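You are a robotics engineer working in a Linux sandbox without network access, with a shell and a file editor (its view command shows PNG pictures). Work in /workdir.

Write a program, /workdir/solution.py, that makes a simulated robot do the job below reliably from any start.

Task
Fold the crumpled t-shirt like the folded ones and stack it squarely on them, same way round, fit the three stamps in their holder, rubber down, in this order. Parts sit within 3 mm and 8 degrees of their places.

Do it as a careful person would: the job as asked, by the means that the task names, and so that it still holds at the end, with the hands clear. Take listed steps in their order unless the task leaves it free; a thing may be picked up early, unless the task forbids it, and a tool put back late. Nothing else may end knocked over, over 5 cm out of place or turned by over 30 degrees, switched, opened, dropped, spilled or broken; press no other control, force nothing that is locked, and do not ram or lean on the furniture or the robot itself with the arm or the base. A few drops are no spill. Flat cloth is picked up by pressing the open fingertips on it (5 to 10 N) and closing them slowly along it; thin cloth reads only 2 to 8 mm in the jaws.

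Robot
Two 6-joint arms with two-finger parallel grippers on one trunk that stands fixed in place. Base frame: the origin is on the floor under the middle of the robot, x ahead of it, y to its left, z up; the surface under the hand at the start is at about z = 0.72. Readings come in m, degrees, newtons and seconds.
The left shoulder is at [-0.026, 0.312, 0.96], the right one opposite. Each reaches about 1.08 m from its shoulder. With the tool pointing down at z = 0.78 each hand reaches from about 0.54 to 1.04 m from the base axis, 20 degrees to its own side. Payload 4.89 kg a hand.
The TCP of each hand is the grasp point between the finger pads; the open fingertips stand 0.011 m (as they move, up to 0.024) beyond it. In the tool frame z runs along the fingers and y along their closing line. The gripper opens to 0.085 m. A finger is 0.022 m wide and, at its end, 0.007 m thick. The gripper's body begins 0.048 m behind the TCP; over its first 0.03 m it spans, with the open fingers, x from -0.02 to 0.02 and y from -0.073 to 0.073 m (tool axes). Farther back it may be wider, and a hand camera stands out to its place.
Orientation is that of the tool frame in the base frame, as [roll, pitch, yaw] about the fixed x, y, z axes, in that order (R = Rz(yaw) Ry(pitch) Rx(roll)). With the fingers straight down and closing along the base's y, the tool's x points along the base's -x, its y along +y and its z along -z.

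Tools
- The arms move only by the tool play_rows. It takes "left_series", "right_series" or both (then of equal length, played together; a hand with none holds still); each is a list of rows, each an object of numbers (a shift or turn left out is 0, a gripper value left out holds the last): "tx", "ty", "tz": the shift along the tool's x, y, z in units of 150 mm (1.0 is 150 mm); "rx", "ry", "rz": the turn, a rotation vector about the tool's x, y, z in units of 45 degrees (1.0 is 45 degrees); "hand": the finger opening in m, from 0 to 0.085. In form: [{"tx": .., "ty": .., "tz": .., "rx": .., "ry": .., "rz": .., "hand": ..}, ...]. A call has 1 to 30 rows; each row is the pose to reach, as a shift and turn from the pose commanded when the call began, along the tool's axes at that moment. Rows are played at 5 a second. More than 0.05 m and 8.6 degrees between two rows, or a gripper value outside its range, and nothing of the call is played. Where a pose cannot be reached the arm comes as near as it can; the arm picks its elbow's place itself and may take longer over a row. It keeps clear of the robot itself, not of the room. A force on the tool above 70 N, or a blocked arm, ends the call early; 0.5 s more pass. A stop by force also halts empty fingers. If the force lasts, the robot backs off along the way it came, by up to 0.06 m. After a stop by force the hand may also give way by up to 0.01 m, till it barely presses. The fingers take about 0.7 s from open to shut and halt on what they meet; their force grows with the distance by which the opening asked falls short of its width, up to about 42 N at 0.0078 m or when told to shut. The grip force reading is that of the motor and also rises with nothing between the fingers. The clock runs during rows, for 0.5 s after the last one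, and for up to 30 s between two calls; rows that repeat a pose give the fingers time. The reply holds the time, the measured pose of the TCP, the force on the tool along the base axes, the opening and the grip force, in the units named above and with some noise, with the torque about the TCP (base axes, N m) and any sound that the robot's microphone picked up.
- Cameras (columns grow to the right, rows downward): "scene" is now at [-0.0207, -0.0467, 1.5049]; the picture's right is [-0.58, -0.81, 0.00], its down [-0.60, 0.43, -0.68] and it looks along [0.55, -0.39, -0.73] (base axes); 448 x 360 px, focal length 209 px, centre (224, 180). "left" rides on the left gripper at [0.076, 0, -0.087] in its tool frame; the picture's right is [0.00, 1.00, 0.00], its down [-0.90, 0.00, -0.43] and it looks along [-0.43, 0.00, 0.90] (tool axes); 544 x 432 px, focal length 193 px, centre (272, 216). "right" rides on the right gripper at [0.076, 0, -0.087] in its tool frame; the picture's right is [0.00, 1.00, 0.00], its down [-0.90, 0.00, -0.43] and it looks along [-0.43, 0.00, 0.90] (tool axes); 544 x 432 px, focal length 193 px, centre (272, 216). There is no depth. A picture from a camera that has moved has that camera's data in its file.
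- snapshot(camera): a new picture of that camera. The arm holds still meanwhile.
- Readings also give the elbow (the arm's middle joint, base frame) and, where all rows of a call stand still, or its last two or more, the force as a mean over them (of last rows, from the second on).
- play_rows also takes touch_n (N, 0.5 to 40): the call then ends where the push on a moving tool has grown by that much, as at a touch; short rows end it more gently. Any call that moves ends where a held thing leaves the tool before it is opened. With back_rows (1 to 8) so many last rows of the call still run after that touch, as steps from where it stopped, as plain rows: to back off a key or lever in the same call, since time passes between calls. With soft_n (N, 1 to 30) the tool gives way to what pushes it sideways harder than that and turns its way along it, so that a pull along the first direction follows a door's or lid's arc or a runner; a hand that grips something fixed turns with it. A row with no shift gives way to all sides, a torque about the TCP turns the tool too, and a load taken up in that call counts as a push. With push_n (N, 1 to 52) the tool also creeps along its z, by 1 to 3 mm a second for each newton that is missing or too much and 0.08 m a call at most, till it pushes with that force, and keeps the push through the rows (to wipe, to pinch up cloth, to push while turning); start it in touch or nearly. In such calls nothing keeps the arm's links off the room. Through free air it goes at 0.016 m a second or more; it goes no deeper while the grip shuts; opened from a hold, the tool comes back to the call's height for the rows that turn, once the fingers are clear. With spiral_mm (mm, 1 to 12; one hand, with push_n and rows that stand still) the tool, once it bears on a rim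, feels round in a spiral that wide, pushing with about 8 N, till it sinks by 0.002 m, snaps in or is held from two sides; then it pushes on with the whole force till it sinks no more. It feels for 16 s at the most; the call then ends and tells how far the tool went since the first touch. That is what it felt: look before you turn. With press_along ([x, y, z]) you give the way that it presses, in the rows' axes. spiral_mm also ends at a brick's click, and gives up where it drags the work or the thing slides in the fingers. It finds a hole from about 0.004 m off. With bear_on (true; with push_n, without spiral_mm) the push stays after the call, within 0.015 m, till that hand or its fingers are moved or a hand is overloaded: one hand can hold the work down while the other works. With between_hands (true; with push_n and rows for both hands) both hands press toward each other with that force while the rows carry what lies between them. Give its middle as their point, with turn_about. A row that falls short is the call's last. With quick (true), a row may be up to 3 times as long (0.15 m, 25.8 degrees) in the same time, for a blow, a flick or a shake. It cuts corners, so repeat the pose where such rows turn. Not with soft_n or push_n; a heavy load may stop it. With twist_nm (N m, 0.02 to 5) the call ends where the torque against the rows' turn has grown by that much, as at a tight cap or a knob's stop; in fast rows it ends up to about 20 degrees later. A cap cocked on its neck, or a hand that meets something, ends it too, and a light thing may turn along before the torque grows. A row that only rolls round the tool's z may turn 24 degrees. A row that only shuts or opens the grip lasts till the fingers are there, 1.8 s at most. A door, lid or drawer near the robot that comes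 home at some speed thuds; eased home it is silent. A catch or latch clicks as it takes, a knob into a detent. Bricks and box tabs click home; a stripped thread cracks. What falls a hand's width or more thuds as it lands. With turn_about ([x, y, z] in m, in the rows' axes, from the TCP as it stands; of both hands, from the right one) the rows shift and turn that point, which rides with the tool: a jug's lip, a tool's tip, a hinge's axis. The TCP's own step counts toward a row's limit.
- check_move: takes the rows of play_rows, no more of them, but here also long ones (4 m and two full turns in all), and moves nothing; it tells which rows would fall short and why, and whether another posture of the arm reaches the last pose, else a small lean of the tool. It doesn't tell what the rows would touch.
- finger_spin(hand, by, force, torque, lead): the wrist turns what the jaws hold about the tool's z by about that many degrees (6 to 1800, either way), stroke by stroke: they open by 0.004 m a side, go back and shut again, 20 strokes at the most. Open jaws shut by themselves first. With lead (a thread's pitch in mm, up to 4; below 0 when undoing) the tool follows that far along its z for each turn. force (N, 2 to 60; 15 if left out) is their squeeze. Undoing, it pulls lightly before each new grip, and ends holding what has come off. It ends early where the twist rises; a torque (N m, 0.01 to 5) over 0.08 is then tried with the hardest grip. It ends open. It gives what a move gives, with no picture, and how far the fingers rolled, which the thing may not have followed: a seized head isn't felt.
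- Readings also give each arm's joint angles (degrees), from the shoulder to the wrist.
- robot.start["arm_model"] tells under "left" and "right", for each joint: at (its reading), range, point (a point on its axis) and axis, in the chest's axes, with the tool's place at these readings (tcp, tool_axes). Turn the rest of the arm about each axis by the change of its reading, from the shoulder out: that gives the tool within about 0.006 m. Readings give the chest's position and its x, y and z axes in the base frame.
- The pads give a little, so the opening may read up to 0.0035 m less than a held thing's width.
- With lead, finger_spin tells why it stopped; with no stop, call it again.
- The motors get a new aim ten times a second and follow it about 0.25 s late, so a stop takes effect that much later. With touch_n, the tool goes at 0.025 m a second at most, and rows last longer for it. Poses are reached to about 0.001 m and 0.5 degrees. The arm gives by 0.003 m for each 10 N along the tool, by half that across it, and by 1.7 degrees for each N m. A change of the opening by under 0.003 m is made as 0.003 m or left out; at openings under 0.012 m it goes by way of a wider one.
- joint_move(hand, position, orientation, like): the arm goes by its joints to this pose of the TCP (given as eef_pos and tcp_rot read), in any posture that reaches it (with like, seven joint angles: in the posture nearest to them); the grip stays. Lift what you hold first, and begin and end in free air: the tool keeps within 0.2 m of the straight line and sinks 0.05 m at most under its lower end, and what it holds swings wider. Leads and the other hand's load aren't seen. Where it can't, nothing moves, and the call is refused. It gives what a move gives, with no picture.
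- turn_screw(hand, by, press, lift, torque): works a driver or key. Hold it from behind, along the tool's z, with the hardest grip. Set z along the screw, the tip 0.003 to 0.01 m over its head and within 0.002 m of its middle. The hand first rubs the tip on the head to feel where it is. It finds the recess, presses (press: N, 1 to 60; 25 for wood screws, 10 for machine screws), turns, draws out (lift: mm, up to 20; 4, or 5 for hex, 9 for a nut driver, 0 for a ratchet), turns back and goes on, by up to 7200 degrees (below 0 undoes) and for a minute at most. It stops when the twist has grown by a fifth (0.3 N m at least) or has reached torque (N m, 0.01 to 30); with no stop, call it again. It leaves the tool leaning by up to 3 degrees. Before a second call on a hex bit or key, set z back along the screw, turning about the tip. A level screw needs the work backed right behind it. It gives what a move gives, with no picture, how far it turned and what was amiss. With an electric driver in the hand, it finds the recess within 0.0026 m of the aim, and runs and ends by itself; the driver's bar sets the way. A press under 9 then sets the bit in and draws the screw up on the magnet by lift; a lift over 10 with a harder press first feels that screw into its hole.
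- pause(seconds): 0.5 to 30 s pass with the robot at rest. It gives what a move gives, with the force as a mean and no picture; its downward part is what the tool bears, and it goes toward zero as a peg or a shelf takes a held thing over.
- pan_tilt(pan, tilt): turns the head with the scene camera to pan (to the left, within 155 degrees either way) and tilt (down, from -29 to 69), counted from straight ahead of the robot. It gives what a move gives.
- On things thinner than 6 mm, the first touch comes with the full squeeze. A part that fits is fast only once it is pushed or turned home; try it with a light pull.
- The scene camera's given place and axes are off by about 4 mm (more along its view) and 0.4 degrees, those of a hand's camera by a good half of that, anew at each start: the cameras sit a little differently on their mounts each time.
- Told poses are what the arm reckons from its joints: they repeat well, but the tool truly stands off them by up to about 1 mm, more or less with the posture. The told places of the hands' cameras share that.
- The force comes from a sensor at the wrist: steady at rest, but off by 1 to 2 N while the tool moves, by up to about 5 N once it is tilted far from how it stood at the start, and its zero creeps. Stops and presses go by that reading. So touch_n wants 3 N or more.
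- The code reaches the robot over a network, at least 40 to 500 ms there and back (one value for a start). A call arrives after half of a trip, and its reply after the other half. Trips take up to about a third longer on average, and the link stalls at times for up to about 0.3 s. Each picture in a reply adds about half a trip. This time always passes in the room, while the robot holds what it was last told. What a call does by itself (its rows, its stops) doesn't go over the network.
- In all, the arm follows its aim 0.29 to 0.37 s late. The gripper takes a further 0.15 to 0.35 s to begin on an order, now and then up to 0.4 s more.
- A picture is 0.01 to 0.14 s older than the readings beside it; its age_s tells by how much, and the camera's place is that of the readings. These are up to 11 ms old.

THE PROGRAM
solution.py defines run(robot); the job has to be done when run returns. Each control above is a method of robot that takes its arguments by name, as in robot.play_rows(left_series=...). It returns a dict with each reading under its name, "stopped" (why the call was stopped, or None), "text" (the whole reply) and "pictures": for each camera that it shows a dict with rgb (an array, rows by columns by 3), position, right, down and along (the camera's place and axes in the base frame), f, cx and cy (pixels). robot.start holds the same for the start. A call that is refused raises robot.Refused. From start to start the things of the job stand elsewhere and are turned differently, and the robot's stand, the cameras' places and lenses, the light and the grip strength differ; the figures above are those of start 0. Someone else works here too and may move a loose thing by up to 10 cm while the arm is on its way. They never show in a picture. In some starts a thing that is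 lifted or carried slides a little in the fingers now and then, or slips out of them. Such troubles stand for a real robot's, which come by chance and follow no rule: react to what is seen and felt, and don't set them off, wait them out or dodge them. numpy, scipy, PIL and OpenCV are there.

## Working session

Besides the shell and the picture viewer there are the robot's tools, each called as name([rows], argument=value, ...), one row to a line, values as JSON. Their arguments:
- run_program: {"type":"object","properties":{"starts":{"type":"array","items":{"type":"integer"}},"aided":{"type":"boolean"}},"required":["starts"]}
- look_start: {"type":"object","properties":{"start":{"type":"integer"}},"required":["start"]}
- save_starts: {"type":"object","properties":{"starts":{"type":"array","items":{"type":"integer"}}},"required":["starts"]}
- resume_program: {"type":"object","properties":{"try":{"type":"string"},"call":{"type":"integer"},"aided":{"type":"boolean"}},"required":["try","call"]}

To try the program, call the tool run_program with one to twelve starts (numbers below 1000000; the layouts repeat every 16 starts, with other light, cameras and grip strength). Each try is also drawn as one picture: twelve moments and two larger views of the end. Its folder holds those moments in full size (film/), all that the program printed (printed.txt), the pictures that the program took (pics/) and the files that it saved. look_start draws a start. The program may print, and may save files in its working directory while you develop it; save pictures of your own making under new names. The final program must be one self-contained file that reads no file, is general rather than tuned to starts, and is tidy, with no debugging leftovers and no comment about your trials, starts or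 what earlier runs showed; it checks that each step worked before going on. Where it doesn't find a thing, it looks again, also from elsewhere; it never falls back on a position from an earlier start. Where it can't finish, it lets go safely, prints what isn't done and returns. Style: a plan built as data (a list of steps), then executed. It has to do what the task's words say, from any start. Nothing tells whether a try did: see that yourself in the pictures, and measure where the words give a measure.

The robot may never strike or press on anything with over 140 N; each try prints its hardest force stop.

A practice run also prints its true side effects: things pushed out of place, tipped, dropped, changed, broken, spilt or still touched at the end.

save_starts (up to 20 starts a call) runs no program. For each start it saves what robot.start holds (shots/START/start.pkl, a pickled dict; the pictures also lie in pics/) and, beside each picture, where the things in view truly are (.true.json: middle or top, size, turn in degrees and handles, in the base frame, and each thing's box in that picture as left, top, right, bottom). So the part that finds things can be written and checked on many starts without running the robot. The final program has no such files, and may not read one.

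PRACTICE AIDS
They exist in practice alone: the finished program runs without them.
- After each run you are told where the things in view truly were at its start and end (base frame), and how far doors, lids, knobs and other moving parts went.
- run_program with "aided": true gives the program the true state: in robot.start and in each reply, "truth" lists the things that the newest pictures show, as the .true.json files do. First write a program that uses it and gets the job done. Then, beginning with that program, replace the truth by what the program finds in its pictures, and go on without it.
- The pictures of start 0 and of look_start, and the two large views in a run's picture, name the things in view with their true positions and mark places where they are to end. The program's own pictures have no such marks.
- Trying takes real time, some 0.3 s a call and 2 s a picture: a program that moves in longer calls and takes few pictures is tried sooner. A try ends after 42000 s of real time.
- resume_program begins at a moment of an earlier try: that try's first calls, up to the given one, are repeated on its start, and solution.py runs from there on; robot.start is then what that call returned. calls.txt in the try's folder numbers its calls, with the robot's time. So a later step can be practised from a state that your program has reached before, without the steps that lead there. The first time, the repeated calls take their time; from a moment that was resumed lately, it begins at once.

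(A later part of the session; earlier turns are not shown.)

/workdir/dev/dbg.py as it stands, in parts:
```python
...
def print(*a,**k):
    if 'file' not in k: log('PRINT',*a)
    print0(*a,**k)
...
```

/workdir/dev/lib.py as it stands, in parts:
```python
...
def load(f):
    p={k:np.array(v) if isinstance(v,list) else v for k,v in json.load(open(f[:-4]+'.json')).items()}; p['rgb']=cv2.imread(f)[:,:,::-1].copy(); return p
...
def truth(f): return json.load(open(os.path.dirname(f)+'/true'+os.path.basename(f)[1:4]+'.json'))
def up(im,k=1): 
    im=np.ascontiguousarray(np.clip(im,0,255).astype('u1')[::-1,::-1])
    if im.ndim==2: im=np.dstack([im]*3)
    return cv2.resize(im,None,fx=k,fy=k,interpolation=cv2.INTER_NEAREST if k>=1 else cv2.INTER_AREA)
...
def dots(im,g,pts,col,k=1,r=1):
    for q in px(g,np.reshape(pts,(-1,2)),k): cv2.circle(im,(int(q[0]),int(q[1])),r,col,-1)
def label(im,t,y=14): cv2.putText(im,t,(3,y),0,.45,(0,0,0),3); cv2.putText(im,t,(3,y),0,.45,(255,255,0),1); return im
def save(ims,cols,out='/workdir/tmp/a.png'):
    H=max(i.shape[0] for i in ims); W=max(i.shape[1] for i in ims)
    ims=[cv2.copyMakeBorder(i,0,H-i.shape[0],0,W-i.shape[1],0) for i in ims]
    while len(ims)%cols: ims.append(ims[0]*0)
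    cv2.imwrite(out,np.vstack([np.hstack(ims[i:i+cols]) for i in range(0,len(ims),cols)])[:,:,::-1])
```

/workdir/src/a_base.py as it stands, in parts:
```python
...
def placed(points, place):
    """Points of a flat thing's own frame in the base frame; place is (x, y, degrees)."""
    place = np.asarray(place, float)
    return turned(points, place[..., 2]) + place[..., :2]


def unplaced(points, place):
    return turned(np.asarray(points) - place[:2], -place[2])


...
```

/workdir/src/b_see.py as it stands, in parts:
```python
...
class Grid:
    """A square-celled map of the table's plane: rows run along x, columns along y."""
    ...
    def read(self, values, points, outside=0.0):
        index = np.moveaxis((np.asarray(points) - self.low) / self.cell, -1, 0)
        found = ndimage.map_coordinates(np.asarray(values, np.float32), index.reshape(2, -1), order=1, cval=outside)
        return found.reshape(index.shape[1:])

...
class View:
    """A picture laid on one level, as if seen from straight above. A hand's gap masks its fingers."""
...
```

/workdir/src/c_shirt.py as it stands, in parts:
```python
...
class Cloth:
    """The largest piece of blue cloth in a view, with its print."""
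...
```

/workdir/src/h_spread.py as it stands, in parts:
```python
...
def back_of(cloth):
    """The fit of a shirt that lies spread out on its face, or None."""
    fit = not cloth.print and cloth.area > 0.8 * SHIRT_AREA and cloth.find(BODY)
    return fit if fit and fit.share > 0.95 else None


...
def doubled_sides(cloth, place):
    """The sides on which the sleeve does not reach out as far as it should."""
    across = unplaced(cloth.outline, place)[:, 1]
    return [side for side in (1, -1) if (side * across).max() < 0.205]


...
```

```bash
cd /workdir && cat src/e_ways.py src/f_worker.py src/g_find.py
```

```text
# ---------------------------------------------------------------- finding room for the arms
# A track is a row of poses of the closed fingertips, and begins where they take hold. Choices of
# tracks come as an array (choice, track, pose, 6). A way gives each track a hand and its TCP poses.
# A margin is the distance by which something keeps within its limits.

PARKED = {hand: pose((0.02, 0.77 * SIDE[hand]), 1.2, 60 * SIDE[hand]) for hand in HANDS}
DODGES = np.vstack([lean * heading(np.arange(0, 360, 90)) for lean in (16, 32)])
PINCH_LEAN = 12
AMPLE, ENOUGH, BARELY = 0.06, -0.003, -0.008
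BERTH, TRAVEL_BERTH = 0.017, 0.04
RISES = ((0.93, ()), (1.07, ()), (0.93, HANDS[:1]), (0.93, HANDS[1:]), (0.93, HANDS), (1.23, ()))
BETWEEN = 4

Way = namedtuple("Way", "poses margin")


def tracks_at(tracks, places):
    """Tracks given in a thing's own frame, for each of its places."""
    tracks, places = np.asarray(tracks), np.reshape(places, (-1, 1, 1, 3))
    return pose(placed(tracks[..., :2], places), tracks[..., 2], tracks[..., 3] + places[..., 2],
                turned(tracks[..., 4:], places[..., 2]))


def chained(*parts):
    """Tracks put together from their parts; a part with one choice goes with all choices of the others."""
    parts = [np.array(part, ndmin=4) for part in parts]
    count = max(len(part) for part in parts)
    return np.concatenate([np.broadcast_to(part, (count, *part.shape[1:])) for part in parts], 2)


def soft_least(*margins):
    margins = np.clip(np.broadcast_arrays(*margins, AMPLE), -1, 1)
    return -0.012 * np.log(np.exp(-margins / 0.012).sum(0))


def filled(hand, poses, pivots=None):
    """The poses with others in between, on arcs round the pivots or else round the arm's foot."""
    facing = 0.0 if pivots is None else 90 * SIDE[hand]
    pivots = np.broadcast_to(ARM_FOOT[hand] if pivots is None else pivots, poses[:, :2].shape)
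    out = poses[:, :2] - pivots
    columns = [*pivots.T, norm(out), wrap(bearing(out) - facing) + facing, *poses[:, 2:].T]
    steps = np.arange((len(poses) - 1) * BETWEEN + 1) / BETWEEN
    x, y, radius, angle, *rest = (np.interp(steps, np.arange(len(poses)), column) for column in columns)
    return np.column_stack([np.stack([x, y], -1) + radius[:, None] * heading(angle), *rest])


def arm_margin(room, hand, p, berth=BERTH):
    """The arm's margin to its limits, to the trunk and, beyond the berth, to tall things."""
    stretch, links = posture(hand, p).stretch, arm_links(hand, p)
    margins = [STRETCH_LIMIT + 0.01 - stretch, stretch - STRETCH_LEAST, 0.002 * (ROLL_LIMIT - abs(roll(hand, p))),
               clear_of_itself(links)]
    if room:
        spots = np.moveaxis(np.linspace(links[..., :7, 0, :], links[..., :7, 1, :], 7), 0, -3)
        gaps = np.hypot(room.tall_distance_at(spots[..., :2]), np.maximum(spots[..., 2] - TALL_Z, 0)) - LINK_RADII[:7]
        margins.append(gaps.min((-1, -2)) - berth)
    return np.min(margins, 0)


def both_margin(room, poses, berth=BERTH):
    poses = {**PARKED, **poses}
    apart = arms_apart(poses["left"], poses["right"])
    return np.minimum(apart, np.minimum(*(arm_margin(room, hand, poses[hand], berth) for hand in HANDS)))


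def finely(poses):
    """The poses on the straight steps through each hand's row of poses."""
    return {hand: np.linspace(p[:-1], p[1:], 5, axis=1).reshape(-1, 6) for hand, p in poses.items()}


def closing_way(p):
    """The way in which the outer finger closes at a pinch; the fingers lean a little that way."""
    line = heading(p[..., 3] + 90)
    return line * np.sign(np.round(dot(line, p[..., 4:]), 3))


def with_approach(poses):
    """The poses of a track, after that from which its pinch begins."""
    first = poses[..., :1, :]
    return np.concatenate([first + pose(-0.02 * closing_way(first), 0.02), poses], -2)


def hand_poses(room, hand, tracks, role, flip, dodge, pinch_too=vec(0)):
    """One hand's TCP poses for one track of each choice, and their margins; a dodge is added to its lean."""
    tips = tracks[:, role]
    poses = tips.copy()
    if dodge is not None:
        sideways = heading(tips[:, 0, 3])
        poses[:, 0, 4:] += sideways * np.clip(0.7 * dot(sideways, dodge), -PINCH_LEAN, PINCH_LEAN) * pinch_too[:, None]
        poses[:, 1:, 4:] += dodge
    for _ in range(2):
        poses[..., :3] = tips[..., :3] - fingertip(0) * pointing(poses)
        if dodge is not None:
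            poses[:, 1:] = within_reach(hand, poses[:, 1:])
    poses[..., 3] += flip
    if tracks.shape[1] == 2:
        across = wrap(bearing(SIDE[hand] * (tips - tracks[:, 1 - role])) - 90)
        poses[..., 3] = np.unwrap(poses[..., 3] - across, period=360) + across
        poses[..., 3] -= 360 * np.round(roll(hand, poses).mean(-1, keepdims=True) / 360)
    else:
        poses[..., 3] -= 360 * np.round(roll(hand, poses) / 360)
    awkward = 0.0004 * norm(poses[..., 4:] - tips[..., 4:]).max(-1) + 0.00003 * abs(roll(hand, poses)).max(-1)
    awkward += 0.0001 * abs(np.diff(poses[..., 3])).sum(-1)
    return poses, np.minimum(arm_margin(room, hand, with_approach(poses)).min(-1), AMPLE - awkward)


def dodging_poses(room, hand, tracks, role, flip, wanted):
    """The same, with the hand leaning out of the way where room is tight; at the pinch it leans sideways only."""
    poses, margins = hand_poses(room, hand, tracks, role, flip, vec(0, 0))
    tight = np.flatnonzero((-0.08 < margins) & (margins < wanted))
    at_pinch = arm_margin(room, hand, with_approach(poses[tight, :1])).min(-1) < wanted - 0.005
    outwards = tracks[tight, role, -1, :2] - tracks[tight, role - 1, -1, :2]
    for dodge in DODGES if len(tight) else ():
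        leaning, gains = hand_poses(room, hand, tracks[tight], role, flip, dodge, at_pinch)
        if tracks.shape[1] == 2:
            gains = np.minimum(gains, norm(outwards) - 0.11 - 0.0042 * unit(outwards) @ dodge)
        better = gains > margins[tight] + 0.005
        poses[tight[better]], margins[tight[better]] = leaning[better], np.minimum(gains[better], wanted + 0.004)
    return poses, margins


def ways_for(room, tracks, wanted, may_lean=True):
    """All choices of tracks, for each way of sharing them out to the hands and of turning these."""
    for order in itertools.permutations(HANDS, tracks.shape[1]):
        variants = [[dodging_poses(room, hand, tracks, role, flip, wanted) if may_lean else
                     hand_poses(room, hand, tracks, role, flip, None) for flip in (0, 180)]
                    for role, hand in enumerate(order)]
        for chosen in itertools.product(*variants):
            poses, margins = dict(zip(order, (p for p, _ in chosen))), [margin for _, margin in chosen]
            hopeful, apart = np.min(margins, 0) > -0.04, np.full(len(tracks), -0.2)
            both = {**PARKED, **{hand: p[hopeful] for hand, p in poses.items()}}
            apart[hopeful] = arms_apart(both["left"], both["right"]).min(-1)
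            yield Way(poses, soft_least(*margins, apart))


def margins_of(room, tracks):
    """The best margin that each choice of tracks has."""
    return np.max([way.margin for way in ways_for(room, tracks, 0.022)], 0)


def best_way(room, tracks, merits=AMPLE, may_lean=True):
    """The best way through one of the choices, filled in; merits are other margins of the choices."""
    ways = list(ways_for(room, np.asarray(tracks), 0.01, may_lean))
    scores = soft_least([way.margin for way in ways], merits)
    best = (-np.inf, None)
    for index in np.argsort(-scores, axis=None)[:25]:
        variant, choice = np.unravel_index(index, scores.shape)
        poses = {hand: p[choice] for hand, p in ways[variant].poses.items()}
        pivots = sum(poses.values())[:, :2] / 2 if len(poses) == 2 else None
        poses = {hand: filled(hand, p, pivots) for hand, p in poses.items()}
        if may_lean:
            poses = {hand: np.vstack([p[:1], within_reach(hand, p[1:])]) for hand, p in poses.items()}
        margin = both_margin(room, finely({hand: with_approach(p) for hand, p in poses.items()})).min()
        best = max(best, (soft_least(margin, scores[variant, choice]), Way(poses, margin)), key=lambda pair: pair[0])
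    return best[1]


def above(hand, p, height, slant):
    """The pose p taken up to this height, on a slant towards the arm's foot."""
    rise, inwards = max(0, height - p[2]), ARM_FOOT[hand] - p[:2]
    return within_reach(hand, p + pose(np.clip(norm(inwards) - 0.38, 0, slant * rise) * unit(inwards), rise))


def shortfall(room, poses, leeway):
    """By how much a route lacks the leeway; near its ends it need not have more room than these have."""
    poses = finely(poses)
    margins = both_margin(room, poses, TRAVEL_BERTH)
    wanted = [margins[end] + 0.2 * np.min([norm(p[:, :3] - p[end, :3]) + (norm(p[-1] - p[0]) < 1) for p in poses.values()], 0)
              for end in (0, -1)]
    return np.max(np.minimum(leeway, np.minimum(*wanted)) - margins)


def route(room, here, goals, leeway):
    """Rows of poses for both hands through free air: the plainest route that has room."""
    best = (np.inf, None)
    for plainest in range(3):
        for height, slanting in RISES if room else RISES[-1:]:
            up, over = ({hand: above(hand, p, height, 3 * (hand in slanting)) for hand, p in ends.items()}
                        for ends in (here, goals))
            detours = ([[]],
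                       [[{**up, hand: over[hand]}] for hand in HANDS],
                       [[{**up, hand: PARKED[hand]}, {**over, hand: PARKED[hand]}] for hand in HANDS] + [[PARKED]])
            for detour in detours[plainest]:
                stations = [here, up, *detour, over, goals]
                poses = {hand: filled(hand, np.array([station[hand] for station in stations])) for hand in HANDS}
                poses = {hand: np.vstack([within_reach(hand, p[:-1]), p[-1:]]) for hand, p in poses.items()}
                best = min(best, (shortfall(room, poses, leeway), poses), key=lambda pair: pair[0])
                if best[0] < 0.006:
                    return poses
    return best[1]


def legs_of(poses, speed, first=0, last=-1, gaps={}):
    """The legs through filled poses, from one of the original poses to a later one."""
    stations = range(0, len(next(iter(poses.values()))), BETWEEN)
    return [Leg({hand: p[i + 1] for hand, p in poses.items()}, speed, gaps) for i in range(stations[first], stations[last])]


# ---------------------------------------------------------------- looking and handling

CAMERA_BACK = 0.076
FULL_GAP = 0.016
PINCH_PUSH = 6
VANTAGES = [(0.40, 0.80, 1.28), (0.62, 0.72, 1.22), (0.62, 0.25, 1.25), (0.42, 0.22, 1.28),
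            (0.30, 0.90, 1.25), (0.50, 0.50, 1.32), (0.75, 0.45, 1.15)]


class Worker(Arms):
    """The two arms, and what is known of the room and the things in it."""

    def __init__(self, robot):
        super().__init__(robot)
        self.vantages, self.overviews = itertools.cycle(VANTAGES), []
        self.room = self.pile = self.holder = self.flat_places = None
        self.shirt_near = self.shirt_angle = self.heart_end = self.cloth = None
        self.stamps_near, self.combed = {}, set()
        self.way, self.leeway, self.setbacks = None, 0.015, 0

    def move(self, *legs):
        """Plays the legs; if they end early, the arms are given more room from then on."""
        reply = self.play(*legs)
        if cut_short(reply):
            self.leeway += 0.0 if "left the tool" in reply["text"] else 0.01
            raise Setback(f"a move ended early ({reply['stopped'] or 'out of reach'})")

    def travel(self, goals, gaps={}):
        """Takes hands through free air to these poses; a hand that has none is parked."""
        poses = route(self.room, {hand: self.pose(hand) for hand in HANDS}, {**PARKED, **goals}, self.leeway)
        self.move(*legs_of(poses, BRISK, 0, 1), *legs_of(poses, FAST, 1, -2, gaps), *legs_of(poses, BRISK, -2, -1, gaps))

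    def view(self, hand, middle, z, half, cell):
        return View(self.snapshot(hand), Grid(middle - half, middle + half, cell), z, self.gap(hand))

    def look(self, middle, height, z=TABLE_Z, half=0.42, cell=0.002, turn=0):
        """A view of the place from the hand that gets over it best."""
        choices = []
        for hand, lean in itertools.product(HANDS, range(0, 60, 5)):
            outwards = unit(middle - ARM_FOOT[hand])
            p = pose(middle, z, bearing(outwards) / 2 + turn, outwards * lean)
            p[:3] -= height * pointing(p)
            choices.append((min(both_margin(self.room, {hand: p}), 0.03) - 0.0003 * lean, hand, p))
        _, hand, p = max(choices, key=lambda choice: choice[0])
        self.travel({hand: p}, {hand: OPEN})
        return self.view(hand, middle, z, half, cell)

    def look_closely(self, middle, z, half, cell, yaw=90.0):
        """Two views from straight above and from opposite sides, so that the camera's errors cancel."""
        choices = []
        for hand, turn in itertools.product(HANDS, range(-75, 91, 15)):
            yaws = yaw + turn + vec(0, 180)
            poses = pose(middle + CAMERA_BACK * heading(yaws), z + 0.115, yaws)
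            poses[:, 3] -= 360 * np.round(roll(hand, poses) / 360)
            choices.append((min(both_margin(self.room, {hand: poses}).min(), 0.03) - 0.0003 * abs(turn), hand, poses))
        _, hand, poses = max(choices, key=lambda choice: choice[0])
        for p in sorted(poses, key=lambda p: abs(p[3] - self.pose(hand)[3])):
            self.travel({hand: p}, {hand: OPEN})
            yield self.view(hand, middle, z, half, cell)

    def pinch(self, way, span=0.04):
        """Presses the open fingertips on the cloth's edge and closes them along it, the inner one resting."""
        todo = {hand: poses[0] for hand, poses in way.poses.items()}
        inwards = {hand: pose(closing_way(p), 0) for hand, p in todo.items()}
        for attempt in range(3):
            down = {hand: raised(p, 0.003 + fingertip(span) - fingertip(0)) + inwards[hand] * (0.008 * attempt - span / 2)
                    for hand, p in todo.items()}
            if attempt == 0:
                over = [{hand: within_reach(hand, raised(p, by)) for hand, p in down.items()} for by in (0.05, 0.035, 0.02)]
                self.travel(max(over, key=lambda poses: min(both_margin(self.room, poses), 0)), dict.fromkeys(todo, span))
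                self.move(Leg(down, 0.1))
                self.check_cloth_unmoved(next(iter(todo)))
                self.way, self.cloth, self.heart_end = way, None, None
            else:
                self.move(grip_leg(todo, span), Leg({hand: raised(p, 0.02) for hand, p in down.items()}, GENTLE),
                          Leg(down, 0.1))
            rest = {hand: self.aim(hand) for hand in todo}
            closing = [Leg({hand: p + inwards[hand] * span / 2 * share for hand, p in rest.items()}, span / 1.1,
                           dict.fromkeys(todo, span * (1 - share))) for share in (1 / 3, 2 / 3, 1)]
            self.play(*[grip_leg(todo, span)] * 3, *closing, grip_leg(todo, 0.0), push_n=PINCH_PUSH)
            if max(map(self.gap, todo)) > FULL_GAP:
                self.move(grip_leg(todo, 0.0))
            if max(map(self.gap, todo)) > FULL_GAP:
                raise Setback("the fingers met something hard")
            todo = {hand: p for hand, p in todo.items() if self.gap(hand) < EMPTY_GAP}
            if not todo:
                return
        raise Setback("the fingers caught no cloth")

    def check_cloth_unmoved(self, hand):
        view = self.view(hand, self.pose(hand)[:2], self.cloth.view.z, 0.09, 0.003)
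        depth = self.cloth.grid.read(self.cloth.grid.depth(self.cloth.mask), view.grid.points)
        gone = view.seen & (depth > 0.012) & (view.red_blue > -0.1) & ~(view.red() | view.green())
        come = view.blue() & (depth < -0.03) & (from_pile(self, view.grid.points) > 0.04)
        if view.grid.area(gone | come) > 0.001:
            raise Setback("the shirt no longer lies as it was seen")

    def carry(self, *legs):
        """Moves what the hands hold, and makes sure that they still do."""
        self.move(*legs)
        if not all(map(self.holds, self.way.poses)):
            raise Setback("it slipped out of the fingers")

    def release(self, by=0.026, sweep=0.0):
        """Opens the fingers, sweeps on to comb down what they held, and draws them back along themselves."""
        poses, self.way = self.way.poses, None
        for length in np.linspace(sweep, 0, 4):
            swept = {hand: self.aim(hand) + pose(length * unit(p[-1, :2] - p[-2, :2]), 0) for hand, p in poses.items()}
            if both_margin(self.room, swept) > ENOUGH:
                break
        back = {hand: p - np.append(0.04 * pointing(p), np.zeros(3)) for hand, p in swept.items()}
        back, up = ({hand: within_reach(hand, raised(p, rise)) for hand, p in back.items()} for rise in (0, 0.05))
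        self.move(Leg({}, gaps={hand: min(self.gap(hand) + by, OPEN) for hand in poses}), Leg(swept, 0.08),
                  Leg(back, 0.12), Leg(up if both_margin(self.room, up) > ENOUGH else back, BRISK))

    def let_go(self):
        """Sets down whatever is still held: at the end of its way if that is near, else back where it lay."""
        self.cloth = None
        if not self.way:
            return
        poses = self.way.poses
        off = sum(norm(p[:, :3] - self.pose(hand)[:3]) for hand, p in poses.items()) / len(poses)
        if off[-1] > 0.04 and any(map(self.holds, poses)):
            self.shirt_near = np.mean([p[0, :2] for p in poses.values()], 0)
            with contextlib.suppress(Setback):
                self.play(*[Leg({hand: raised(p[i], 0.006) for hand, p in poses.items()}, GENTLE)
                            for i in range(off.argmin(), -1, -1)])
        with contextlib.suppress(Setback):
            self.release(0.02)


# ---------------------------------------------------------------- steps: looking round

def survey(work):
    """Maps the tables from several places, and tells the pile from the crumpled shirt."""
    for x, y, z in itertools.islice(work.vantages, 4):
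        work.travel({hand: pose((x, y * SIDE[hand]), z) for hand in HANDS}, dict.fromkeys(HANDS, OPEN))
        work.overviews += [View(work.snapshot(hand), ROOM_GRID, TABLE_Z, OPEN) for hand in HANDS]
        if len(work.overviews) == 2:
            work.call("pan_tilt", pan=0, tilt=55)
            work.overviews.append(View(work.snapshot("scene"), ROOM_GRID, TABLE_Z))
    work.room = room = Room(work.overviews)
    if len(room.shirts) < 2:
        raise Setback("the pile and the crumpled shirt are not both in view")
    for pile in room.shirts[:4]:
        with contextlib.suppress(Setback):
            work.pile = find_pile(work, room.middle(pile))
            heap = next(piece for piece in room.shirts if piece is not pile)
            work.shirt_near = room.middle(heap)
            room.settle(pile, heap)
            work.flat_places = places_to_fold(room, work.pile)
            return
    raise Setback("none of the shirts in view is folded")


def find_pile(work, near):
    """The place of the pile's top shirt."""
    for height in (0.33, 0.42):
        cloth = Cloth(work.look(near, height, PILE_Z - 0.004, 0.26, 0.0015))
        fit, near = cloth.packet(), cloth.middle
        if cloth.whole:
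            break
    if not fit or fit.share < 0.85 or not 0.031 < cloth.area < 0.045:
        raise Setback("the pile is not in view")
    return fit.place


def from_pile(work, points):
    """How far points lie outside the pile's edges."""
    return np.max(abs(unplaced(points, work.pile) - PACKET_MIDDLE) - vec(PACKET_LENGTH, PACKET_WIDTH) / 2, -1)


def find_shirt(work):
    """The shirt as it lies on the table now, or None if it shows nowhere beside the pile."""
    if work.cloth:
        return work.cloth
    elsewhere = [vec(0.55, y) for y in (0.0, 0.5, -0.5, 0.95, -0.95)]
    for near in [work.shirt_near] + sorted(elsewhere, key=lambda spot: norm(spot - work.shirt_near)):
        with contextlib.suppress(Setback):
            for height, turn in ((0.53, 0), (0.53, 0), (0.6, 70)):
                view = work.look(near, height, TABLE_Z + 0.008, turn=turn)
                points = view.grid.points
                work.cloth = Cloth(view, (from_pile(work, points) < 0.035) | (work.room.clearance(points) < -0.12))
                work.shirt_near = near = work.cloth.middle
                if work.cloth.whole and norm(near - points.mean((0, 1))) < 0.15:
                    break
        if work.cloth:
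            return work.cloth


def find_holder(work):
    """Measures the holder's place and tells which way round it stands."""
    room = work.room
    round_pile = placed(PACKET_MIDDLE + 0.25 * heading(np.arange(0, 360, 90)), work.pile)
    for near in [room.middle(piece) for piece in room.holders[:3]] + list(round_pile):
        with contextlib.suppress(Setback):
            rough = holder_in(work.look(near, 0.28, RIM_Z, 0.25), near)
            views = work.look_closely(rough[:2], RIM_Z, 0.14, 0.0007, rough[2])
            work.holder = agreed_place([pockets_matched(view, holder_in(view, rough[:2])) for view in views], 360)
            return
    raise Setback("the holder is not in view")


def agreed_place(places, symmetry):
    first, second = places
    turn = wrap(second[2] - first[2], symmetry)
    if norm(second[:2] - first[:2]) > 0.014 or abs(turn) > 10:
        raise Setback("two views disagree")
    return vec(*(first[:2] + second[:2]) / 2, first[2] + turn / 2)


def find_stamp(work, stamp):
    """The stamp's place, and the close views of it."""
    offsets = [vec(-0.05, 0)] + [radius * heading(angle) for radius in (0.17, 0.33) for angle in range(210, -150, -60)]
    for spot in [*work.stamps_near.get(stamp.name, ()), *placed(offsets, (*work.holder[:2], work.pile[2]))]:
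        with contextlib.suppress(Setback):
            overview = work.look(spot, 0.25, TABLE_Z + STAMP_HEIGHT, 0.33, 0.0012)
            seen = {each.name: marks for each in STAMPS if (marks := marks_in(overview, each))}
            work.stamps_near.update(seen)
            for mark in sorted(seen.get(stamp.name, ()), key=lambda mark: norm(mark - spot))[:2]:
                with contextlib.suppress(Setback):
                    views = list(work.look_closely(mark, TABLE_Z + STAMP_HEIGHT, 0.085, 0.0005))
                    return agreed_place([stamp_in(view, stamp, mark) for view in views], stamp.symmetry), views
    raise Setback(f"the {stamp.name} stamp is not in view")
```

```bash
cd /workdir && cat src/j_stamps.py dev/dbg.py dev/e12.py; cat tmp/t10.py; cat dev/lib.py
```

```text
# ---------------------------------------------------------------- steps: fitting the stamps

TIP_HEIGHT = 0.016
FINGER_PLAY = 0.014


def room_for_grip(work, views, stamp, place, yaw, width):
    """The margin of the open fingers to what stands round the stamp, and of the gripper's body to the pile."""
    grid = views[0].grid
    standing = sum(view.blue() | view.wooden() & ~view.orange() for view in views) == len(views)
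    own = abs(unplaced(grid.points, place)) < np.ptp(stamp.shape[0], axis=0) / 2 + 0.004
    fingers = [(x, side * (width + FINGER_PLAY + y) / 2) for x in (-0.011, 0, 0.011) for y in (0, 0.022) for side in (1, -1)]
    free = -grid.read(grid.depth(grid.opened(standing & ~own.all(-1), 0.003)), placed(fingers, (*place[:2], yaw)), -1)
    body = placed([(x, y) for x in (-0.08, 0.02) for y in (-0.07, 0, 0.07)], (*place[:2], yaw))
    return 2 * min(free.min(), 0.02) - 0.01 * np.sum(from_pile(work, body) < 0.01)


def lowest_path(work, stamp, start, end):
    """A waypoint, and the height at which the stamp then passes the holder, the other stamps and the pile."""
    vias = (start + end) / 2 + Grid((-0.2, -0.2), (0.21, 0.21), 0.025).points.reshape(-1, 2)
    paths = np.vstack([np.linspace(start, vias, 12), np.linspace(vias, end, 12)])

    def too_near(distances, wanted):
        return distances.min(0) < min(wanted, distances[0, 0] - 0.002, distances[-1, 0] - 0.002)

    heights = np.full(len(vias), RIM_Z + 0.009)
    for name in {rest.name for rest in STAMPS} - {stamp.name}:
        spots = work.stamps_near.get(name)
        heights[np.any([too_near(norm(paths - spot), 0.072) for spot in spots], 0) if spots else ...] = PILE_Z + 0.003
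    heights[too_near(from_pile(work, paths), 0.06)] = PILE_Z + 0.07
    astray = too_near(work.room.tall_distance_at(paths), 0.15)
    best = np.argmin(heights + astray + 0.05 * (norm(vias - start) + norm(vias - end)))
    return vias[best], heights[best]


def stamp_way(work, stamp, place, views, spot, floor):
    """The best way from a grip on the stamp down to a spot on this floor, where it stands square with the holder."""
    on_holder = (abs(unplaced(place[:2], work.holder)) < HOLDER_SIZE / 2).all()
    via, height = lowest_path(work, stamp, place[:2], spot)
    path = [place[:2], place[:2], via, spot, spot, spot]
    tips = TIP_HEIGHT + vec(RIM_Z if on_holder else TABLE_Z, *[height + 0.005 * on_holder] * 3, floor + 0.0125, floor)
    tracks, merits = [], []
    for angle, width in stamp.widths.items():
        merit = room_for_grip(work, views, stamp, place, place[2] + angle, width)
        for turn in wrap(work.holder[2] - place[2] + np.arange(0, 360, stamp.symmetry)):
            yaws = place[2] + angle + turn * vec(0, 0, 0.5, 1, 1, 1)
            tracks.append([pose(path, tips + fingertip(width) - fingertip(0), yaws)])
            merits.append(merit)
    way = best_way(work.room, tracks, vec(*merits), may_lean=False)
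    if way.margin < ENOUGH - 0.02:
        raise Setback(f"the {stamp.name} stamp is out of reach")
    return way


def grip_stamp(work, stamp, place, way):
    (hand, poses), = way.poses.items()
    width = stamp.widths[min(stamp.widths, key=lambda angle: abs(wrap(poses[0, 3] - place[2] - angle, 180)))]
    work.travel({hand: raised(poses[0], 0.045)}, {hand: width + FINGER_PLAY})
    mark_near(work.view(hand, place[:2], TABLE_Z + STAMP_HEIGHT, 0.04, 0.001), stamp, place[:2], 0.009)
    work.move(Leg({hand: raised(poses[0], 0.022)}, 0.1))
    if cut_short(work.play(Leg({hand: poses[0]}, 0.03), touch_n=7)):
        raise Setback("a finger met something beside the stamp")
    work.way = way
    work.move(grip_leg([hand], width - 0.01))
    if abs(work.gap(hand) + 0.001 - width) > 0.004:
        raise Setback(f"the fingers do not hold the {stamp.name} stamp squarely")


def set_down(work, way):
    """Sets the stamp down, and feels round for the pocket if it comes to rest on a rim."""
    (hand, poses), = way.poses.items()
    work.carry(*legs_of(way.poses, 0.1, 0, 1), *legs_of(way.poses, GENTLE, 1, 3), *legs_of(way.poses, 0.1, 3, 4))
    work.play(Leg({hand: raised(poses[-1], -0.006)}, 0.015), touch_n=5)
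    if work.pose(hand)[2] > poses[-1, 2] + 0.003:
        work.play(Leg({hand: work.aim(hand)}), push_n=12, spiral_mm=7)
    if not work.holds(hand) or work.pose(hand)[2] > poses[-1, 2] + 0.004:
        raise Setback("the stamp does not go down into its place")
    work.release(FINGER_PLAY)


def pressed_home(work, stamp, hand):
    """Presses on the stamp in its pocket with shut fingers, and tells whether its top is as low as it should be."""
    seated = pose(placed(stamp.pocket, work.holder), POCKET_Z + STAMP_HEIGHT + fingertip(0), work.pose(hand)[3])
    work.move(Leg({hand: raised(seated, 0.04)}, GENTLE), grip_leg([hand], 0.0), Leg({hand: raised(seated, 0.012)}, 0.1))
    work.play(Leg({hand: raised(seated, -0.008)}, 0.015), touch_n=8)
    height = work.pose(hand)[2] - seated[2]
    work.move(Leg({hand: raised(seated, 0.05)}, GENTLE))
    return abs(height) < 0.0025


def move_stamp(work, stamp, spot, floor):
    """Takes the stamp to the spot, and tells which hand did."""
    place, views = find_stamp(work, stamp)
    way = stamp_way(work, stamp, place, views, spot, floor)
    grip_stamp(work, stamp, place, way)
    set_down(work, way)
    work.room.note([place[:2]], [spot])
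    work.stamps_near[stamp.name] = [spot]
    return next(iter(way.poses))


def fit_stamp(work, stamp):
    hand = move_stamp(work, stamp, placed(stamp.pocket, work.holder), POCKET_Z)
    if not pressed_home(work, stamp, hand):
        raise Setback(f"the {stamp.name} stamp does not sit in its pocket")


def make_room(work):
    """Where the table is tight for folding the shirt, sets aside the stamps that stand in the way."""
    room, grid = work.room, work.room.grid
    if work.flat_places[1][0] > 0.003:
        return
    find_holder(work)
    spots = [find_stamp(work, stamp)[0][:2] for stamp in STAMPS]
    room.note(taken=spots)
    places, _ = places_to_fold(room, work.pile)
    room.note(put=spots)
    needed = grid.depth(joined([grid.inside(placed(FOLDING_ROOM, place)) for place in places[:5]], grid))
    for stamp, spot in zip(STAMPS, spots):
        if grid.read(needed, spot) > -0.045:
            free = np.min([room.clear_depth - 0.06, room.tall_distance - 0.16, -needed - 0.1,
                           0.2 - abs(reach_to(grid.points) - 0.58)], 0)
            merits = np.minimum(free, 0) - 0.02 * norm(grid.points - work.holder[:2])
            move_stamp(work, stamp, grid.points.reshape(-1, 2)[merits.argmax()], TABLE_Z)
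    work.flat_places = places_to_fold(room, work.pile)

# ---- dev harness
import time, json, traceback, inspect
LOG=open('log.txt','w'); T0=time.time(); CAP=100
np.set_printoptions(precision=3,suppress=True,linewidth=200)
def log(*a,**k): print(*a,file=LOG,flush=True)
HEAPS={0:(.462,-.886),1:(.362,-.058),2:(.385,-.039),3:(.429,-.774),4:(.363,-.822),5:(.376,-.895),6:(.852,-.318),7:(.39,-.868),8:(.392,-.117),9:(.364,-.062),10:(.344,-.027),11:(.424,-.176),12:(.462,-.009),13:(.355,-.019),14:(.41,-.075),15:(.326,-.047)}
SKIP={'play_rows','f','call','snapshot','view','play','move','travel','run','run0','<module>','<listcomp>','<genexpr>','<lambda>','where','w'}
def where(n=2):
    f=inspect.currentframe().f_back; out=[]
    while f and len(out)<n and f.f_code.co_name not in('run0','run'):
        if f.f_code.co_name not in SKIP: out.append(f.f_code.co_name)
        f=f.f_back
    return '-'.join(out[::-1])
class Spy:
    def __init__(s,robot):
        s.r=robot; s.start=robot.start; s.Refused=robot.Refused; s.n=0; s.true={}; s.note(s.start); s.last=s.start
    def note(s,r):
        for t in r.get('truth',[]):
            if t['name']=='folded blue t-shirt' and t['centre'][2]<.74: continue
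            s.true[t['name']]=t
    def layout(s):
        c=s.true['blue t-shirt']['centre'][:2]; return min(HEAPS,key=lambda k:norm(vec(*HEAPS[k])-c))
    def __getattr__(s,name):
        def f(**k):
            t=time.time()
            if t-T0>CAP*60: raise RuntimeError('time cap')
            try: r=getattr(s.r,name)(**k)
            except s.Refused as e: log('REFUSED',name,e); raise
            s.n+=1; s.note(r)
            if 'left_eef_pos' in r: s.last=r
            if name=='check_move': return r
            if name=='snapshot':
                sh=s.true.get('blue t-shirt'); tag=where()
                log(s.n,'snap',k['camera'],tag,*([sh.get('lies_open'),sh.get('top_z')] if sh else []))
                p=dict(r['pictures'][k['camera']]); fn='s%03d_%s_%s'%(s.n,k['camera'],tag)
                cv2.imwrite(fn+'.png',p.pop('rgb')[:,:,::-1]); p={a:np.array(b).tolist() for a,b in p.items()}
                if sh and 'own_corners' in sh: p['own']=sh['own_corners']+[sh['neck']]
                p['gap']=s.last.get(k['camera']+'_finger_gap',0); p['joints']=[s.last[h+'_eef_pos']+s.last[h+'_tcp_rot'] for h in HANDS]; json.dump(s.true,open('true%03d.json'%s.n,'w'))
                json.dump(p,open(fn+'.json','w')); return r
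            log(s.n,where(1),*['%s=%s'%(a.replace('_series','')[:5],b if 'series' not in a else len(b)) for a,b in k.items() if a!='quick'],'real %.0f'%(time.time()-t),'t',r.get('t'),(r.get('stopped') or '').replace('stopped in row','STOP').replace('the force on the tool changed by as much as was asked','touch').split('; the commanded')[0][:110],
              *['%s %s F%s g%s/%s'%(h[0],r.get(h+'_eef_pos'),r.get(h+'_contact_force'),r.get(h+'_finger_gap'),r.get(h+'_grasp_force')) for h in HANDS if h+'_series' in k])
            extra=[l for l in r['text'].split('\n') if l and not l.startswith(('t:','left_','right_','chest','head','left joints','right joints','stopped in'))]
            if extra: log('     ',extra)
            return r
        return f
Worker_check=Worker.check_cloth_unmoved
def traced(fn,show):
    def w(*a,**k):
        t=time.process_time(); r=fn(*a,**k); log('  #',where(1),fn.__name__,show(r,*a),'cpu %.1f'%(time.process_time()-t)); return r
    return w
def why(room,poses):
    P={**PARKED,**poses}; T={'apart':arms_apart(P['left'],P['right'])}
    for h,p in poses.items():
        st=posture(h,p).stretch; m=arm_margin(room,h,p)
        T.update({h[0]+'far':STRETCH_LIMIT+.01-st,h[0]+'near':st-STRETCH_LEAST,h[0]+'roll':.002*(ROLL_LIMIT-abs(roll(h,p))),h[0]+'self':clear_of_itself(arm_links(h,p)),h[0]+'tall':np.where(m<arm_margin(None,h,p),m,1.)})
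    return ','.join('%s@%.1f:%.0f'%(k,T[k].argmin()/BETWEEN,T[k].min()*1000) for k in sorted(T,key=lambda k:T[k].min())[:2])
best_way=traced(best_way,lambda r,room,*a:'%.3f %s %s'%(r.margin,why(room,r.poses),{h:(p[0,:4].round(2).tolist(),p[-1].round(2).tolist()) for h,p in r.poses.items()}))
Cloth.find=traced(Cloth.find,lambda r,c,sh,*a:'%s %.2f %s area %.2f print %s'%([k for k,v in globals().items() if v is sh],r.share,r.place,c.area/SHIRT_AREA,bool(c.print)))
Cloth.packet=traced(Cloth.packet,lambda r,c:r and '%.2f %s area %.4f'%(r.share,r.place,c.area))
agreed_place=traced(agreed_place,lambda r,p,s:'%s from %s'%(r.round(4).tolist(),np.round(p,4).tolist()))
places_to_fold=traced(places_to_fold,lambda r,*a:'%s %s'%(r[0][0],r[1][[0,-1]]))
folding_margins=traced(folding_margins,lambda r,*a:'%.3f'%r.max())
lowest_path=traced(lowest_path,lambda r,w,s,a,b:'%s %s %s %.3f %s'%(a,r[0],b,r[1],w.stamps_near))
run0=run; print0=print
def print(*a,**k):
    if 'file' not in k: log('PRINT',*a)
    print0(*a,**k)
def setup(spy): pass
def run(robot):
    global SPY
    SPY=Spy(robot)
    try: setup(SPY); run0(SPY)
    except Exception: log(traceback.format_exc()); print0('CRASH')

CAP=135
def pair(work,middle,z,tag):
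    across=heading(work.pile[2]+90)
    for k in (-1,1): work.look(middle+k*.055*across,.2,z,.05,.01)
    log('PAIR',SPY.n,tag,middle.round(4).tolist(),z,SPY.true['blue t-shirt']['top_z'])
def seen(work,tag,target,z1):
    c=Cloth(work.look(placed(vec(-PACKET_LENGTH/2,0),target),0.3,z1+.02,0.19,0.0015)); sh=SPY.true['blue t-shirt']; f=c.packet()
    o=unplaced(c.outline,target); log('SEEN',SPY.n,tag,target.round(4).tolist(),z1,'x %.3f %.3f y %.3f %.3f'%(o[:,0].min(),o[:,0].max(),o[:,1].min(),o[:,1].max()),'thick %.0f'%((sh['top_z']-z1)*1000),'share %.2f'%(f.share if f else 0))
    log('   corners',unplaced(np.array(sh['corners']+[sh['neck']])[:,:2],target).round(3).tolist(),{k:v for k,v in sh.items() if k not in('own_corners','corners')},SPY.true.get('folded blue t-shirt'))
    pair(work,placed(vec(-PACKET_LENGTH/2,0),target),z1+.02,tag)
    return c
def stack_shirt(work):
    cloth=find_shirt(work)
    if not is_packet(cloth): raise Spoilt("the shirt has come unfolded")
    home=cloth.packet().place; cloth=seen(work,'folded',home,TABLE_Z)
    work.pile=find_pile(work,placed(vec(-PACKET_LENGTH/2,0),work.pile)); pair(work,placed(vec(-PACKET_LENGTH/2,0),work.pile),PILE_Z,'pile')
    carry_to_pile(work,cloth,TABLE_Z); seen(work,'laid',work.pile,PILE_Z)
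    pat_down(work,np.array([(-.175,0),(-.12,0),(-.065,0)])); seen(work,'pats',work.pile,PILE_Z)
def setup(spy):
    global LAYOUT,CROSS_ARC; LAYOUT=spy.layout(); CROSS_ARC=.2 if LAYOUT in(0,2,9,3) else .36; log('ARC',CROSS_ARC)
PLAN=[s._replace(action=stack_shirt) if s.name.startswith('stack') else s for s in PLAN]
exec(open('/workdir/dev/lib.py').read())
import re
class G2:
    def __init__(s,pl,lo,hi,c,sd): g=Grid(lo,hi,c); s.own=g; s.points=placed(g.points*(1,sd),pl); s.cell=c
ims=[]
for run in (12,14,18,20):
  for d in sorted(glob.glob(f'/workdir/runs/{run:03d}_start*')):
    lg=open(d+'/log.txt').read().split('\n'); last=None
    for f in sorted(glob.glob(d+'/s*find_shirt*png')):
        n=int(os.path.basename(f)[1:4]); p=load(f); t=truth(f).get('blue t-shirt',{})
        if t.get('lies_open',0)<.85 or 'own' not in p: continue
        c=(p['own'][:,:2].max(0)+p['own'][:,:2].min(0))/2; cl=Cloth(View(p,Grid(c-.34,c+.34,.002),.728,.085)); fit=back_of(cl)
        if not fit: continue
        for sd in doubled_sides(cl,fit.place):
            g=G2(fit.place,(-.24,.06),(.0,.25),.00125,sd); im=up(View(p,g,.728).rgb)
            v=cl.view; own=unplaced(cl.grid.points,fit.place)*(1,sd); zone=(own[...,0]>-.17)&(own[...,0]<-.05)&(own[...,1]>.09)&(cl.grid.depth(cl.mask)>.012)
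            w=(cl.grid.depth(cl.mask)>.004).astype('f4'); fine,co=(cv2.GaussianBlur(v.light*w,(0,0),s/.002)/np.maximum(cv2.GaussianBlur(w,(0,0),s/.002),1e-3) for s in (.002,.012)); dd=(fine-co)[zone]
            ims.append(label(label(im,'%d:%s:%d'%(run,d.split('start')[1],n)),'%.0f %.0f %.0f'%(1000*dd.std(),1000*np.percentile(dd,97),1000*np.percentile(dd,3)),186))
            for q in p['own'][2:4]: dots(im,g.own,unplaced(q[:2],fit.place)*(1,sd),(255,0,0) if q[2]>.7235 else (0,255,0),1,2)
save(ims,12); print('OK')
import glob,json,sys,pickle,os,time
for f in sorted(glob.glob('/workdir/src/*.py')): exec(compile(open(f).read(),f,'exec'))
np.set_printoptions(precision=4,suppress=True,linewidth=200)
def load(f):
    p={k:np.array(v) if isinstance(v,list) else v for k,v in json.load(open(f[:-4]+'.json')).items()}; p['rgb']=cv2.imread(f)[:,:,::-1].copy(); return p
def shot(run,s,pat): return sorted(glob.glob(f'/workdir/runs/{run:03d}_start{s}/s*{pat}*png'))
def truth(f): return json.load(open(os.path.dirname(f)+'/true'+os.path.basename(f)[1:4]+'.json'))
def up(im,k=1): 
    im=np.ascontiguousarray(np.clip(im,0,255).astype('u1')[::-1,::-1])
    if im.ndim==2: im=np.dstack([im]*3)
    return cv2.resize(im,None,fx=k,fy=k,interpolation=cv2.INTER_NEAREST if k>=1 else cv2.INTER_AREA)
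def px(g,p,k=1):
    n=np.array(g.points.shape[:2]); i=(n-.5-(np.asarray(p)-g.low)/g.cell)*k
    return np.round(i[...,::-1]).astype(int)
def dots(im,g,pts,col,k=1,r=1):
    for q in px(g,np.reshape(pts,(-1,2)),k): cv2.circle(im,(int(q[0]),int(q[1])),r,col,-1)
def label(im,t,y=14): cv2.putText(im,t,(3,y),0,.45,(0,0,0),3); cv2.putText(im,t,(3,y),0,.45,(255,255,0),1); return im
def save(ims,cols,out='/workdir/tmp/a.png'):
    H=max(i.shape[0] for i in ims); W=max(i.shape[1] for i in ims)
    ims=[cv2.copyMakeBorder(i,0,H-i.shape[0],0,W-i.shape[1],0) for i in ims]
    while len(ims)%cols: ims.append(ims[0]*0)
    cv2.imwrite(out,np.vstack([np.hstack(ims[i:i+cols]) for i in range(0,len(ims),cols)])[:,:,::-1])
```

```bash
cd /workdir && cat > tmp/t11.py <<'EOF'
exec(open('/workdir/dev/lib.py').read())
import re
class G2:
    def __init__(s,pl,lo,hi,c,sd): g=Grid(lo,hi,c); s.own=g; s.points=placed(g.points*(1,sd),pl); s.cell=c
ims=[]
for run in (12,14,18,20):
  for d in sorted(glob.glob(f'/workdir/runs/{run:03d}_start*')):
    for f in sorted(glob.glob(d+'/s*find_shirt*png')):
        n=int(os.path.basename(f)[1:4]); p=load(f); t=truth(f).get('blue t-shirt',{})
        if t.get('lies_open',0)<.85 or 'own' not in p: continue
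        c=(p['own'][:,:2].max(0)+p['own'][:,:2].min(0))/2; cl=Cloth(View(p,Grid(c-.34,c+.34,.002),.728,.085)); fit=back_of(cl)
        if not fit: continue
        o=unplaced(cl.outline,fit.place)
        for sd in doubled_sides(cl,fit.place):
            g=G2(fit.place,(-.24,.06),(.0,.25),.00125,sd); im=up(View(p,g,.728).rgb)
            x,y=o[:,0],sd*o[:,1]
            a=y[(x>-.09)&(x<-.03)].max(); b=y[(x>-.2)&(x<-.15)].max()
            ims.append(label(label(im,'%d:%s:%d'%(run,d.split('start')[1],n)),'%.0f %.0f d%.0f'%(1000*a,1000*b,1000*(a-b)),186))
            for q in p['own'][2:4]: dots(im,g.own,unplaced(q[:2],fit.place)*(1,sd),(255,0,0) if q[2]>.7235 else (0,255,0),1,2)
save(ims,12); print('OK',len(ims))
EOF
python tmp/t11.py
```

```text
OK 30
```

View /workdir/tmp/a.png

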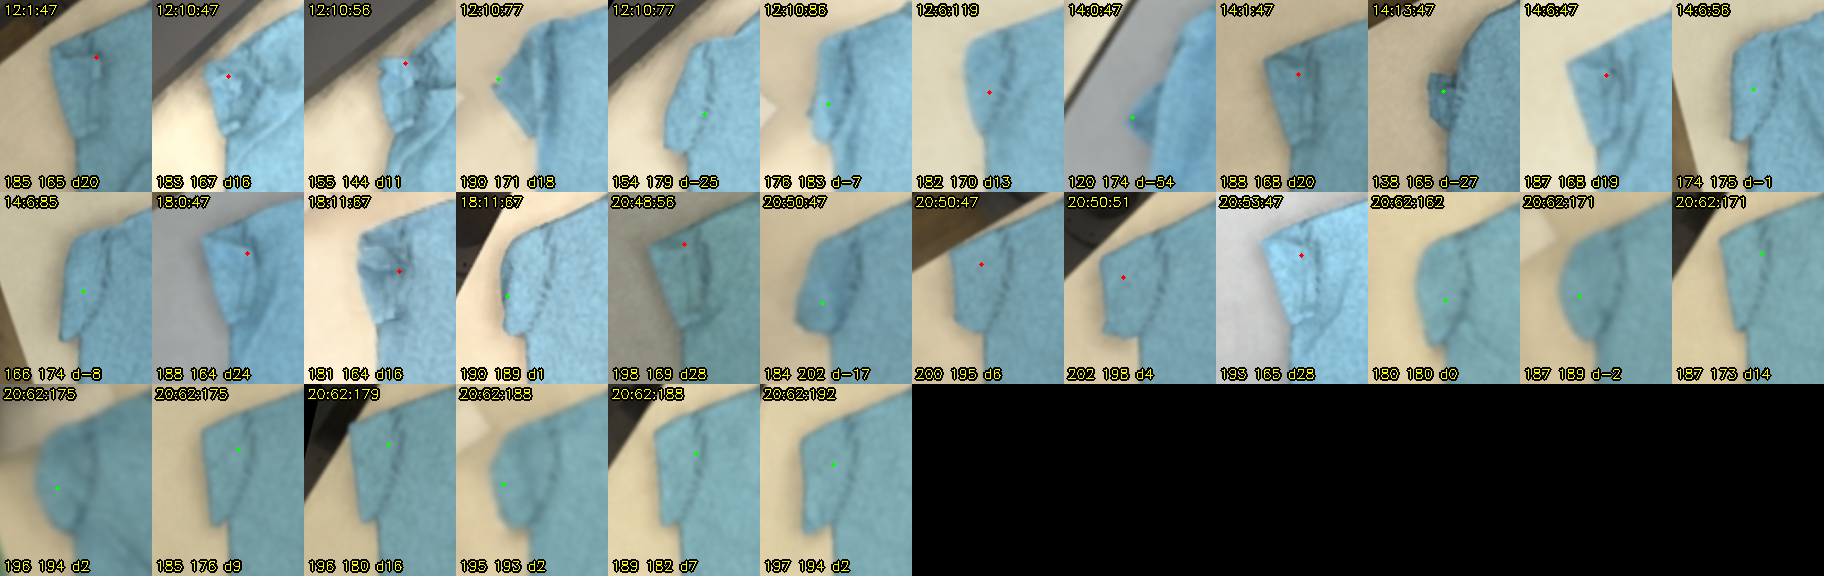

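```bash
cd /workdir && cat dev/stk.py && N=6 python dev/stk.py 20 48 50 57 53 && echo OK; grep -h "SEEN\|PAIR" runs/020_start{48,50,57,53}/log.txt | cut -c1-170; grep -h "carry_to_pile best_way" runs/020_start{48,50,57,53}/log.txt | cut -c1-220
```

```text
# stk.py run starts: top views (target frame) of 'seen' shots + peeks
exec(open('/workdir/dev/lib.py').read())
import re
run=int(sys.argv[1]); ims=[]; N=int(os.environ.get('N',6))
class G2:
    def __init__(s,pl,h,c): g=Grid((-.107-h,-h),(-.107+h,h),c); s.own=g; s.points=placed(g.points,pl); s.cell=c
for L in sys.argv[2:]:
    d=glob.glob(f'/workdir/runs/{run:03d}_*{L}')[0] if L[0]=='_' else f'/workdir/runs/{run:03d}_start{L}'
    S={int(l.split()[1]):l for l in open(d+'/log.txt').read().split('\n') if l.startswith('SEEN')}; row=[]
    for f in sorted(glob.glob(d+'/s*_seen*png')+glob.glob(d+'/s*peek*png')):
        p=load(f); n=int(os.path.basename(f)[1:4])
        if 'peek' in f:
            if int(os.environ.get('OB',1))==0: continue
            u,v=project(p,p['own'][:,:2].mean(0),p['own'][:,2].mean()); im=cv2.resize(cv2.getRectSubPix(p['rgb'],(100,100),(float(u),float(v))),(256,256),interpolation=cv2.INTER_CUBIC); t=''
        elif n in S:
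            l=S[n]; pl=vec(*eval(re.search(r'\[.*\]',l)[0])); z=float(l.split(']')[1].split()[0]); t=l.split()[2]+' '+l.split('thick')[1].replace('share ','')
            g=G2(pl,.16,.00125); im=up(View(p,g,z+.015).rgb); dots(im,g.own,rectangle(.229,.189)[0][::3]+(-.107,0),(255,0,0),1,0)
            for q,col in zip(p.get('own',[]),((255,0,0),(255,128,0),(0,255,0),(0,255,255),(255,0,255))): dots(im,g.own,unplaced(q[:2],pl),col,1,2)
        else: continue
        row.append(label(np.ascontiguousarray(im[:256,:256]),'%s:%s %s'%(L,n,t)))
    while len(row)%N: row.append(row[0]*0)
    ims+=row
save(ims,N)
OK
SEEN 86 folded [0.8382, 0.3897, 30.3662] 0.72 x -0.216 -0.010 y -0.092 0.096 thick 47 share 0.92
PAIR 90 folded [0.7454, 0.3353] 0.74 0.767
PAIR 96 pile [0.3748, -0.1483] 0.762 0.767
SEEN 105 laid [0.4823, -0.1459, 1.2745] 0.762 x -0.213 0.015 y -0.086 0.109 thick 44 share 0.93
PAIR 109 laid [0.3748, -0.1483] 0.782 0.806
SEEN 118 pats [0.4823, -0.1459, 1.2745] 0.762 x -0.213 0.014 y -0.087 0.109 thick 41 share 0.93
PAIR 122 pats [0.3748, -0.1483] 0.782 0.803
SEEN 81 folded [0.6687, 0.2626, 36.6545] 0.72 x -0.214 -0.013 y -0.088 0.089 thick 42 share 0.96
PAIR 85 folded [0.5824, 0.1985] 0.74 0.762
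PAIR 91 pile [0.3798, 0.6672] 0.762 0.762
SEEN 100 laid [0.487, 0.6751, 4.1719] 0.762 x -0.215 0.011 y -0.090 0.098 thick 44 share 0.93
PAIR 104 laid [0.3798, 0.6672] 0.782 0.806
SEEN 113 pats [0.487, 0.6751, 4.1719] 0.762 x -0.215 0.011 y -0.091 0.097 thick 42 share 0.96
PAIR 117 pats [0.3798, 0.6672] 0.782 0.804
SEEN 145 folded [0.6865, 0.4544, 44.5238] 0.72 x -0.217 -0.006 y -0.092 0.118 thick 41 share 0.96
PAIR 149 folded [0.6098, 0.379] 0.74 0.761
PAIR 155 pile [0.3301, 0.706] 0.762 0.761
SEEN 164 laid [0.4376, 0.7078, 0.9484] 0.762 x -0.216 0.005 y -0.088 0.103 thick 44 share 0.90
PAIR 168 laid [0.3301, 0.706] 0.782 0.806
SEEN 177 pats [0.4376, 0.7078, 0.9484] 0.762 x -0.216 0.004 y -0.088 0.103 thick 39 share 0.91
PAIR 181 pats [0.3301, 0.706] 0.782 0.801
SEEN 77 folded [0.7922, 0.4304, 33.4211] 0.72 x -0.220 -0.002 y -0.095 0.096 thick 46 share 0.97
PAIR 81 folded [0.7025, 0.3711] 0.74 0.766
PAIR 87 pile [0.3819, -0.1472] 0.762 0.766
SEEN 96 laid [0.4894, -0.1441, 1.6273] 0.762 x -0.216 0.001 y -0.082 0.094 thick 52 share 0.95
PAIR 100 laid [0.3819, -0.1472] 0.782 0.814
SEEN 109 pats [0.4894, -0.1441, 1.6273] 0.762 x -0.216 0.001 y -0.083 0.094 thick 41 share 0.94
PAIR 113 pats [0.3819, -0.1472] 0.782 0.803
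  # carry_to_pile best_way 0.055 lself@3.2:60,ltall@0.0:71 {'left': ([0.78, 0.36, 0.75, -59.25], [0.46, -0.15, 0.8, -88.73, -20.0, -0.44])} cpu 0.1
  # carry_to_pile best_way 0.055 lroll@1.0:55,lself@1.0:144 {'left': ([0.62, 0.22, 0.75, 125.37], [0.46, 0.67, 0.8, 94.17, -19.95, -1.45])} cpu 0.2
  # carry_to_pile best_way 0.065 lroll@1.0:75,ltall@0.0:82 {'left': ([0.64, 0.41, 0.75, 134.57], [0.41, 0.71, 0.8, 90.95, -20.0, -0.33])} cpu 0.1
  # carry_to_pile best_way 0.061 lself@3.2:61,apart@2.0:95 {'left': ([0.74, 0.4, 0.75, -57.2], [0.46, -0.14, 0.8, -88.37, -19.99, -0.57])} cpu 0.0
```

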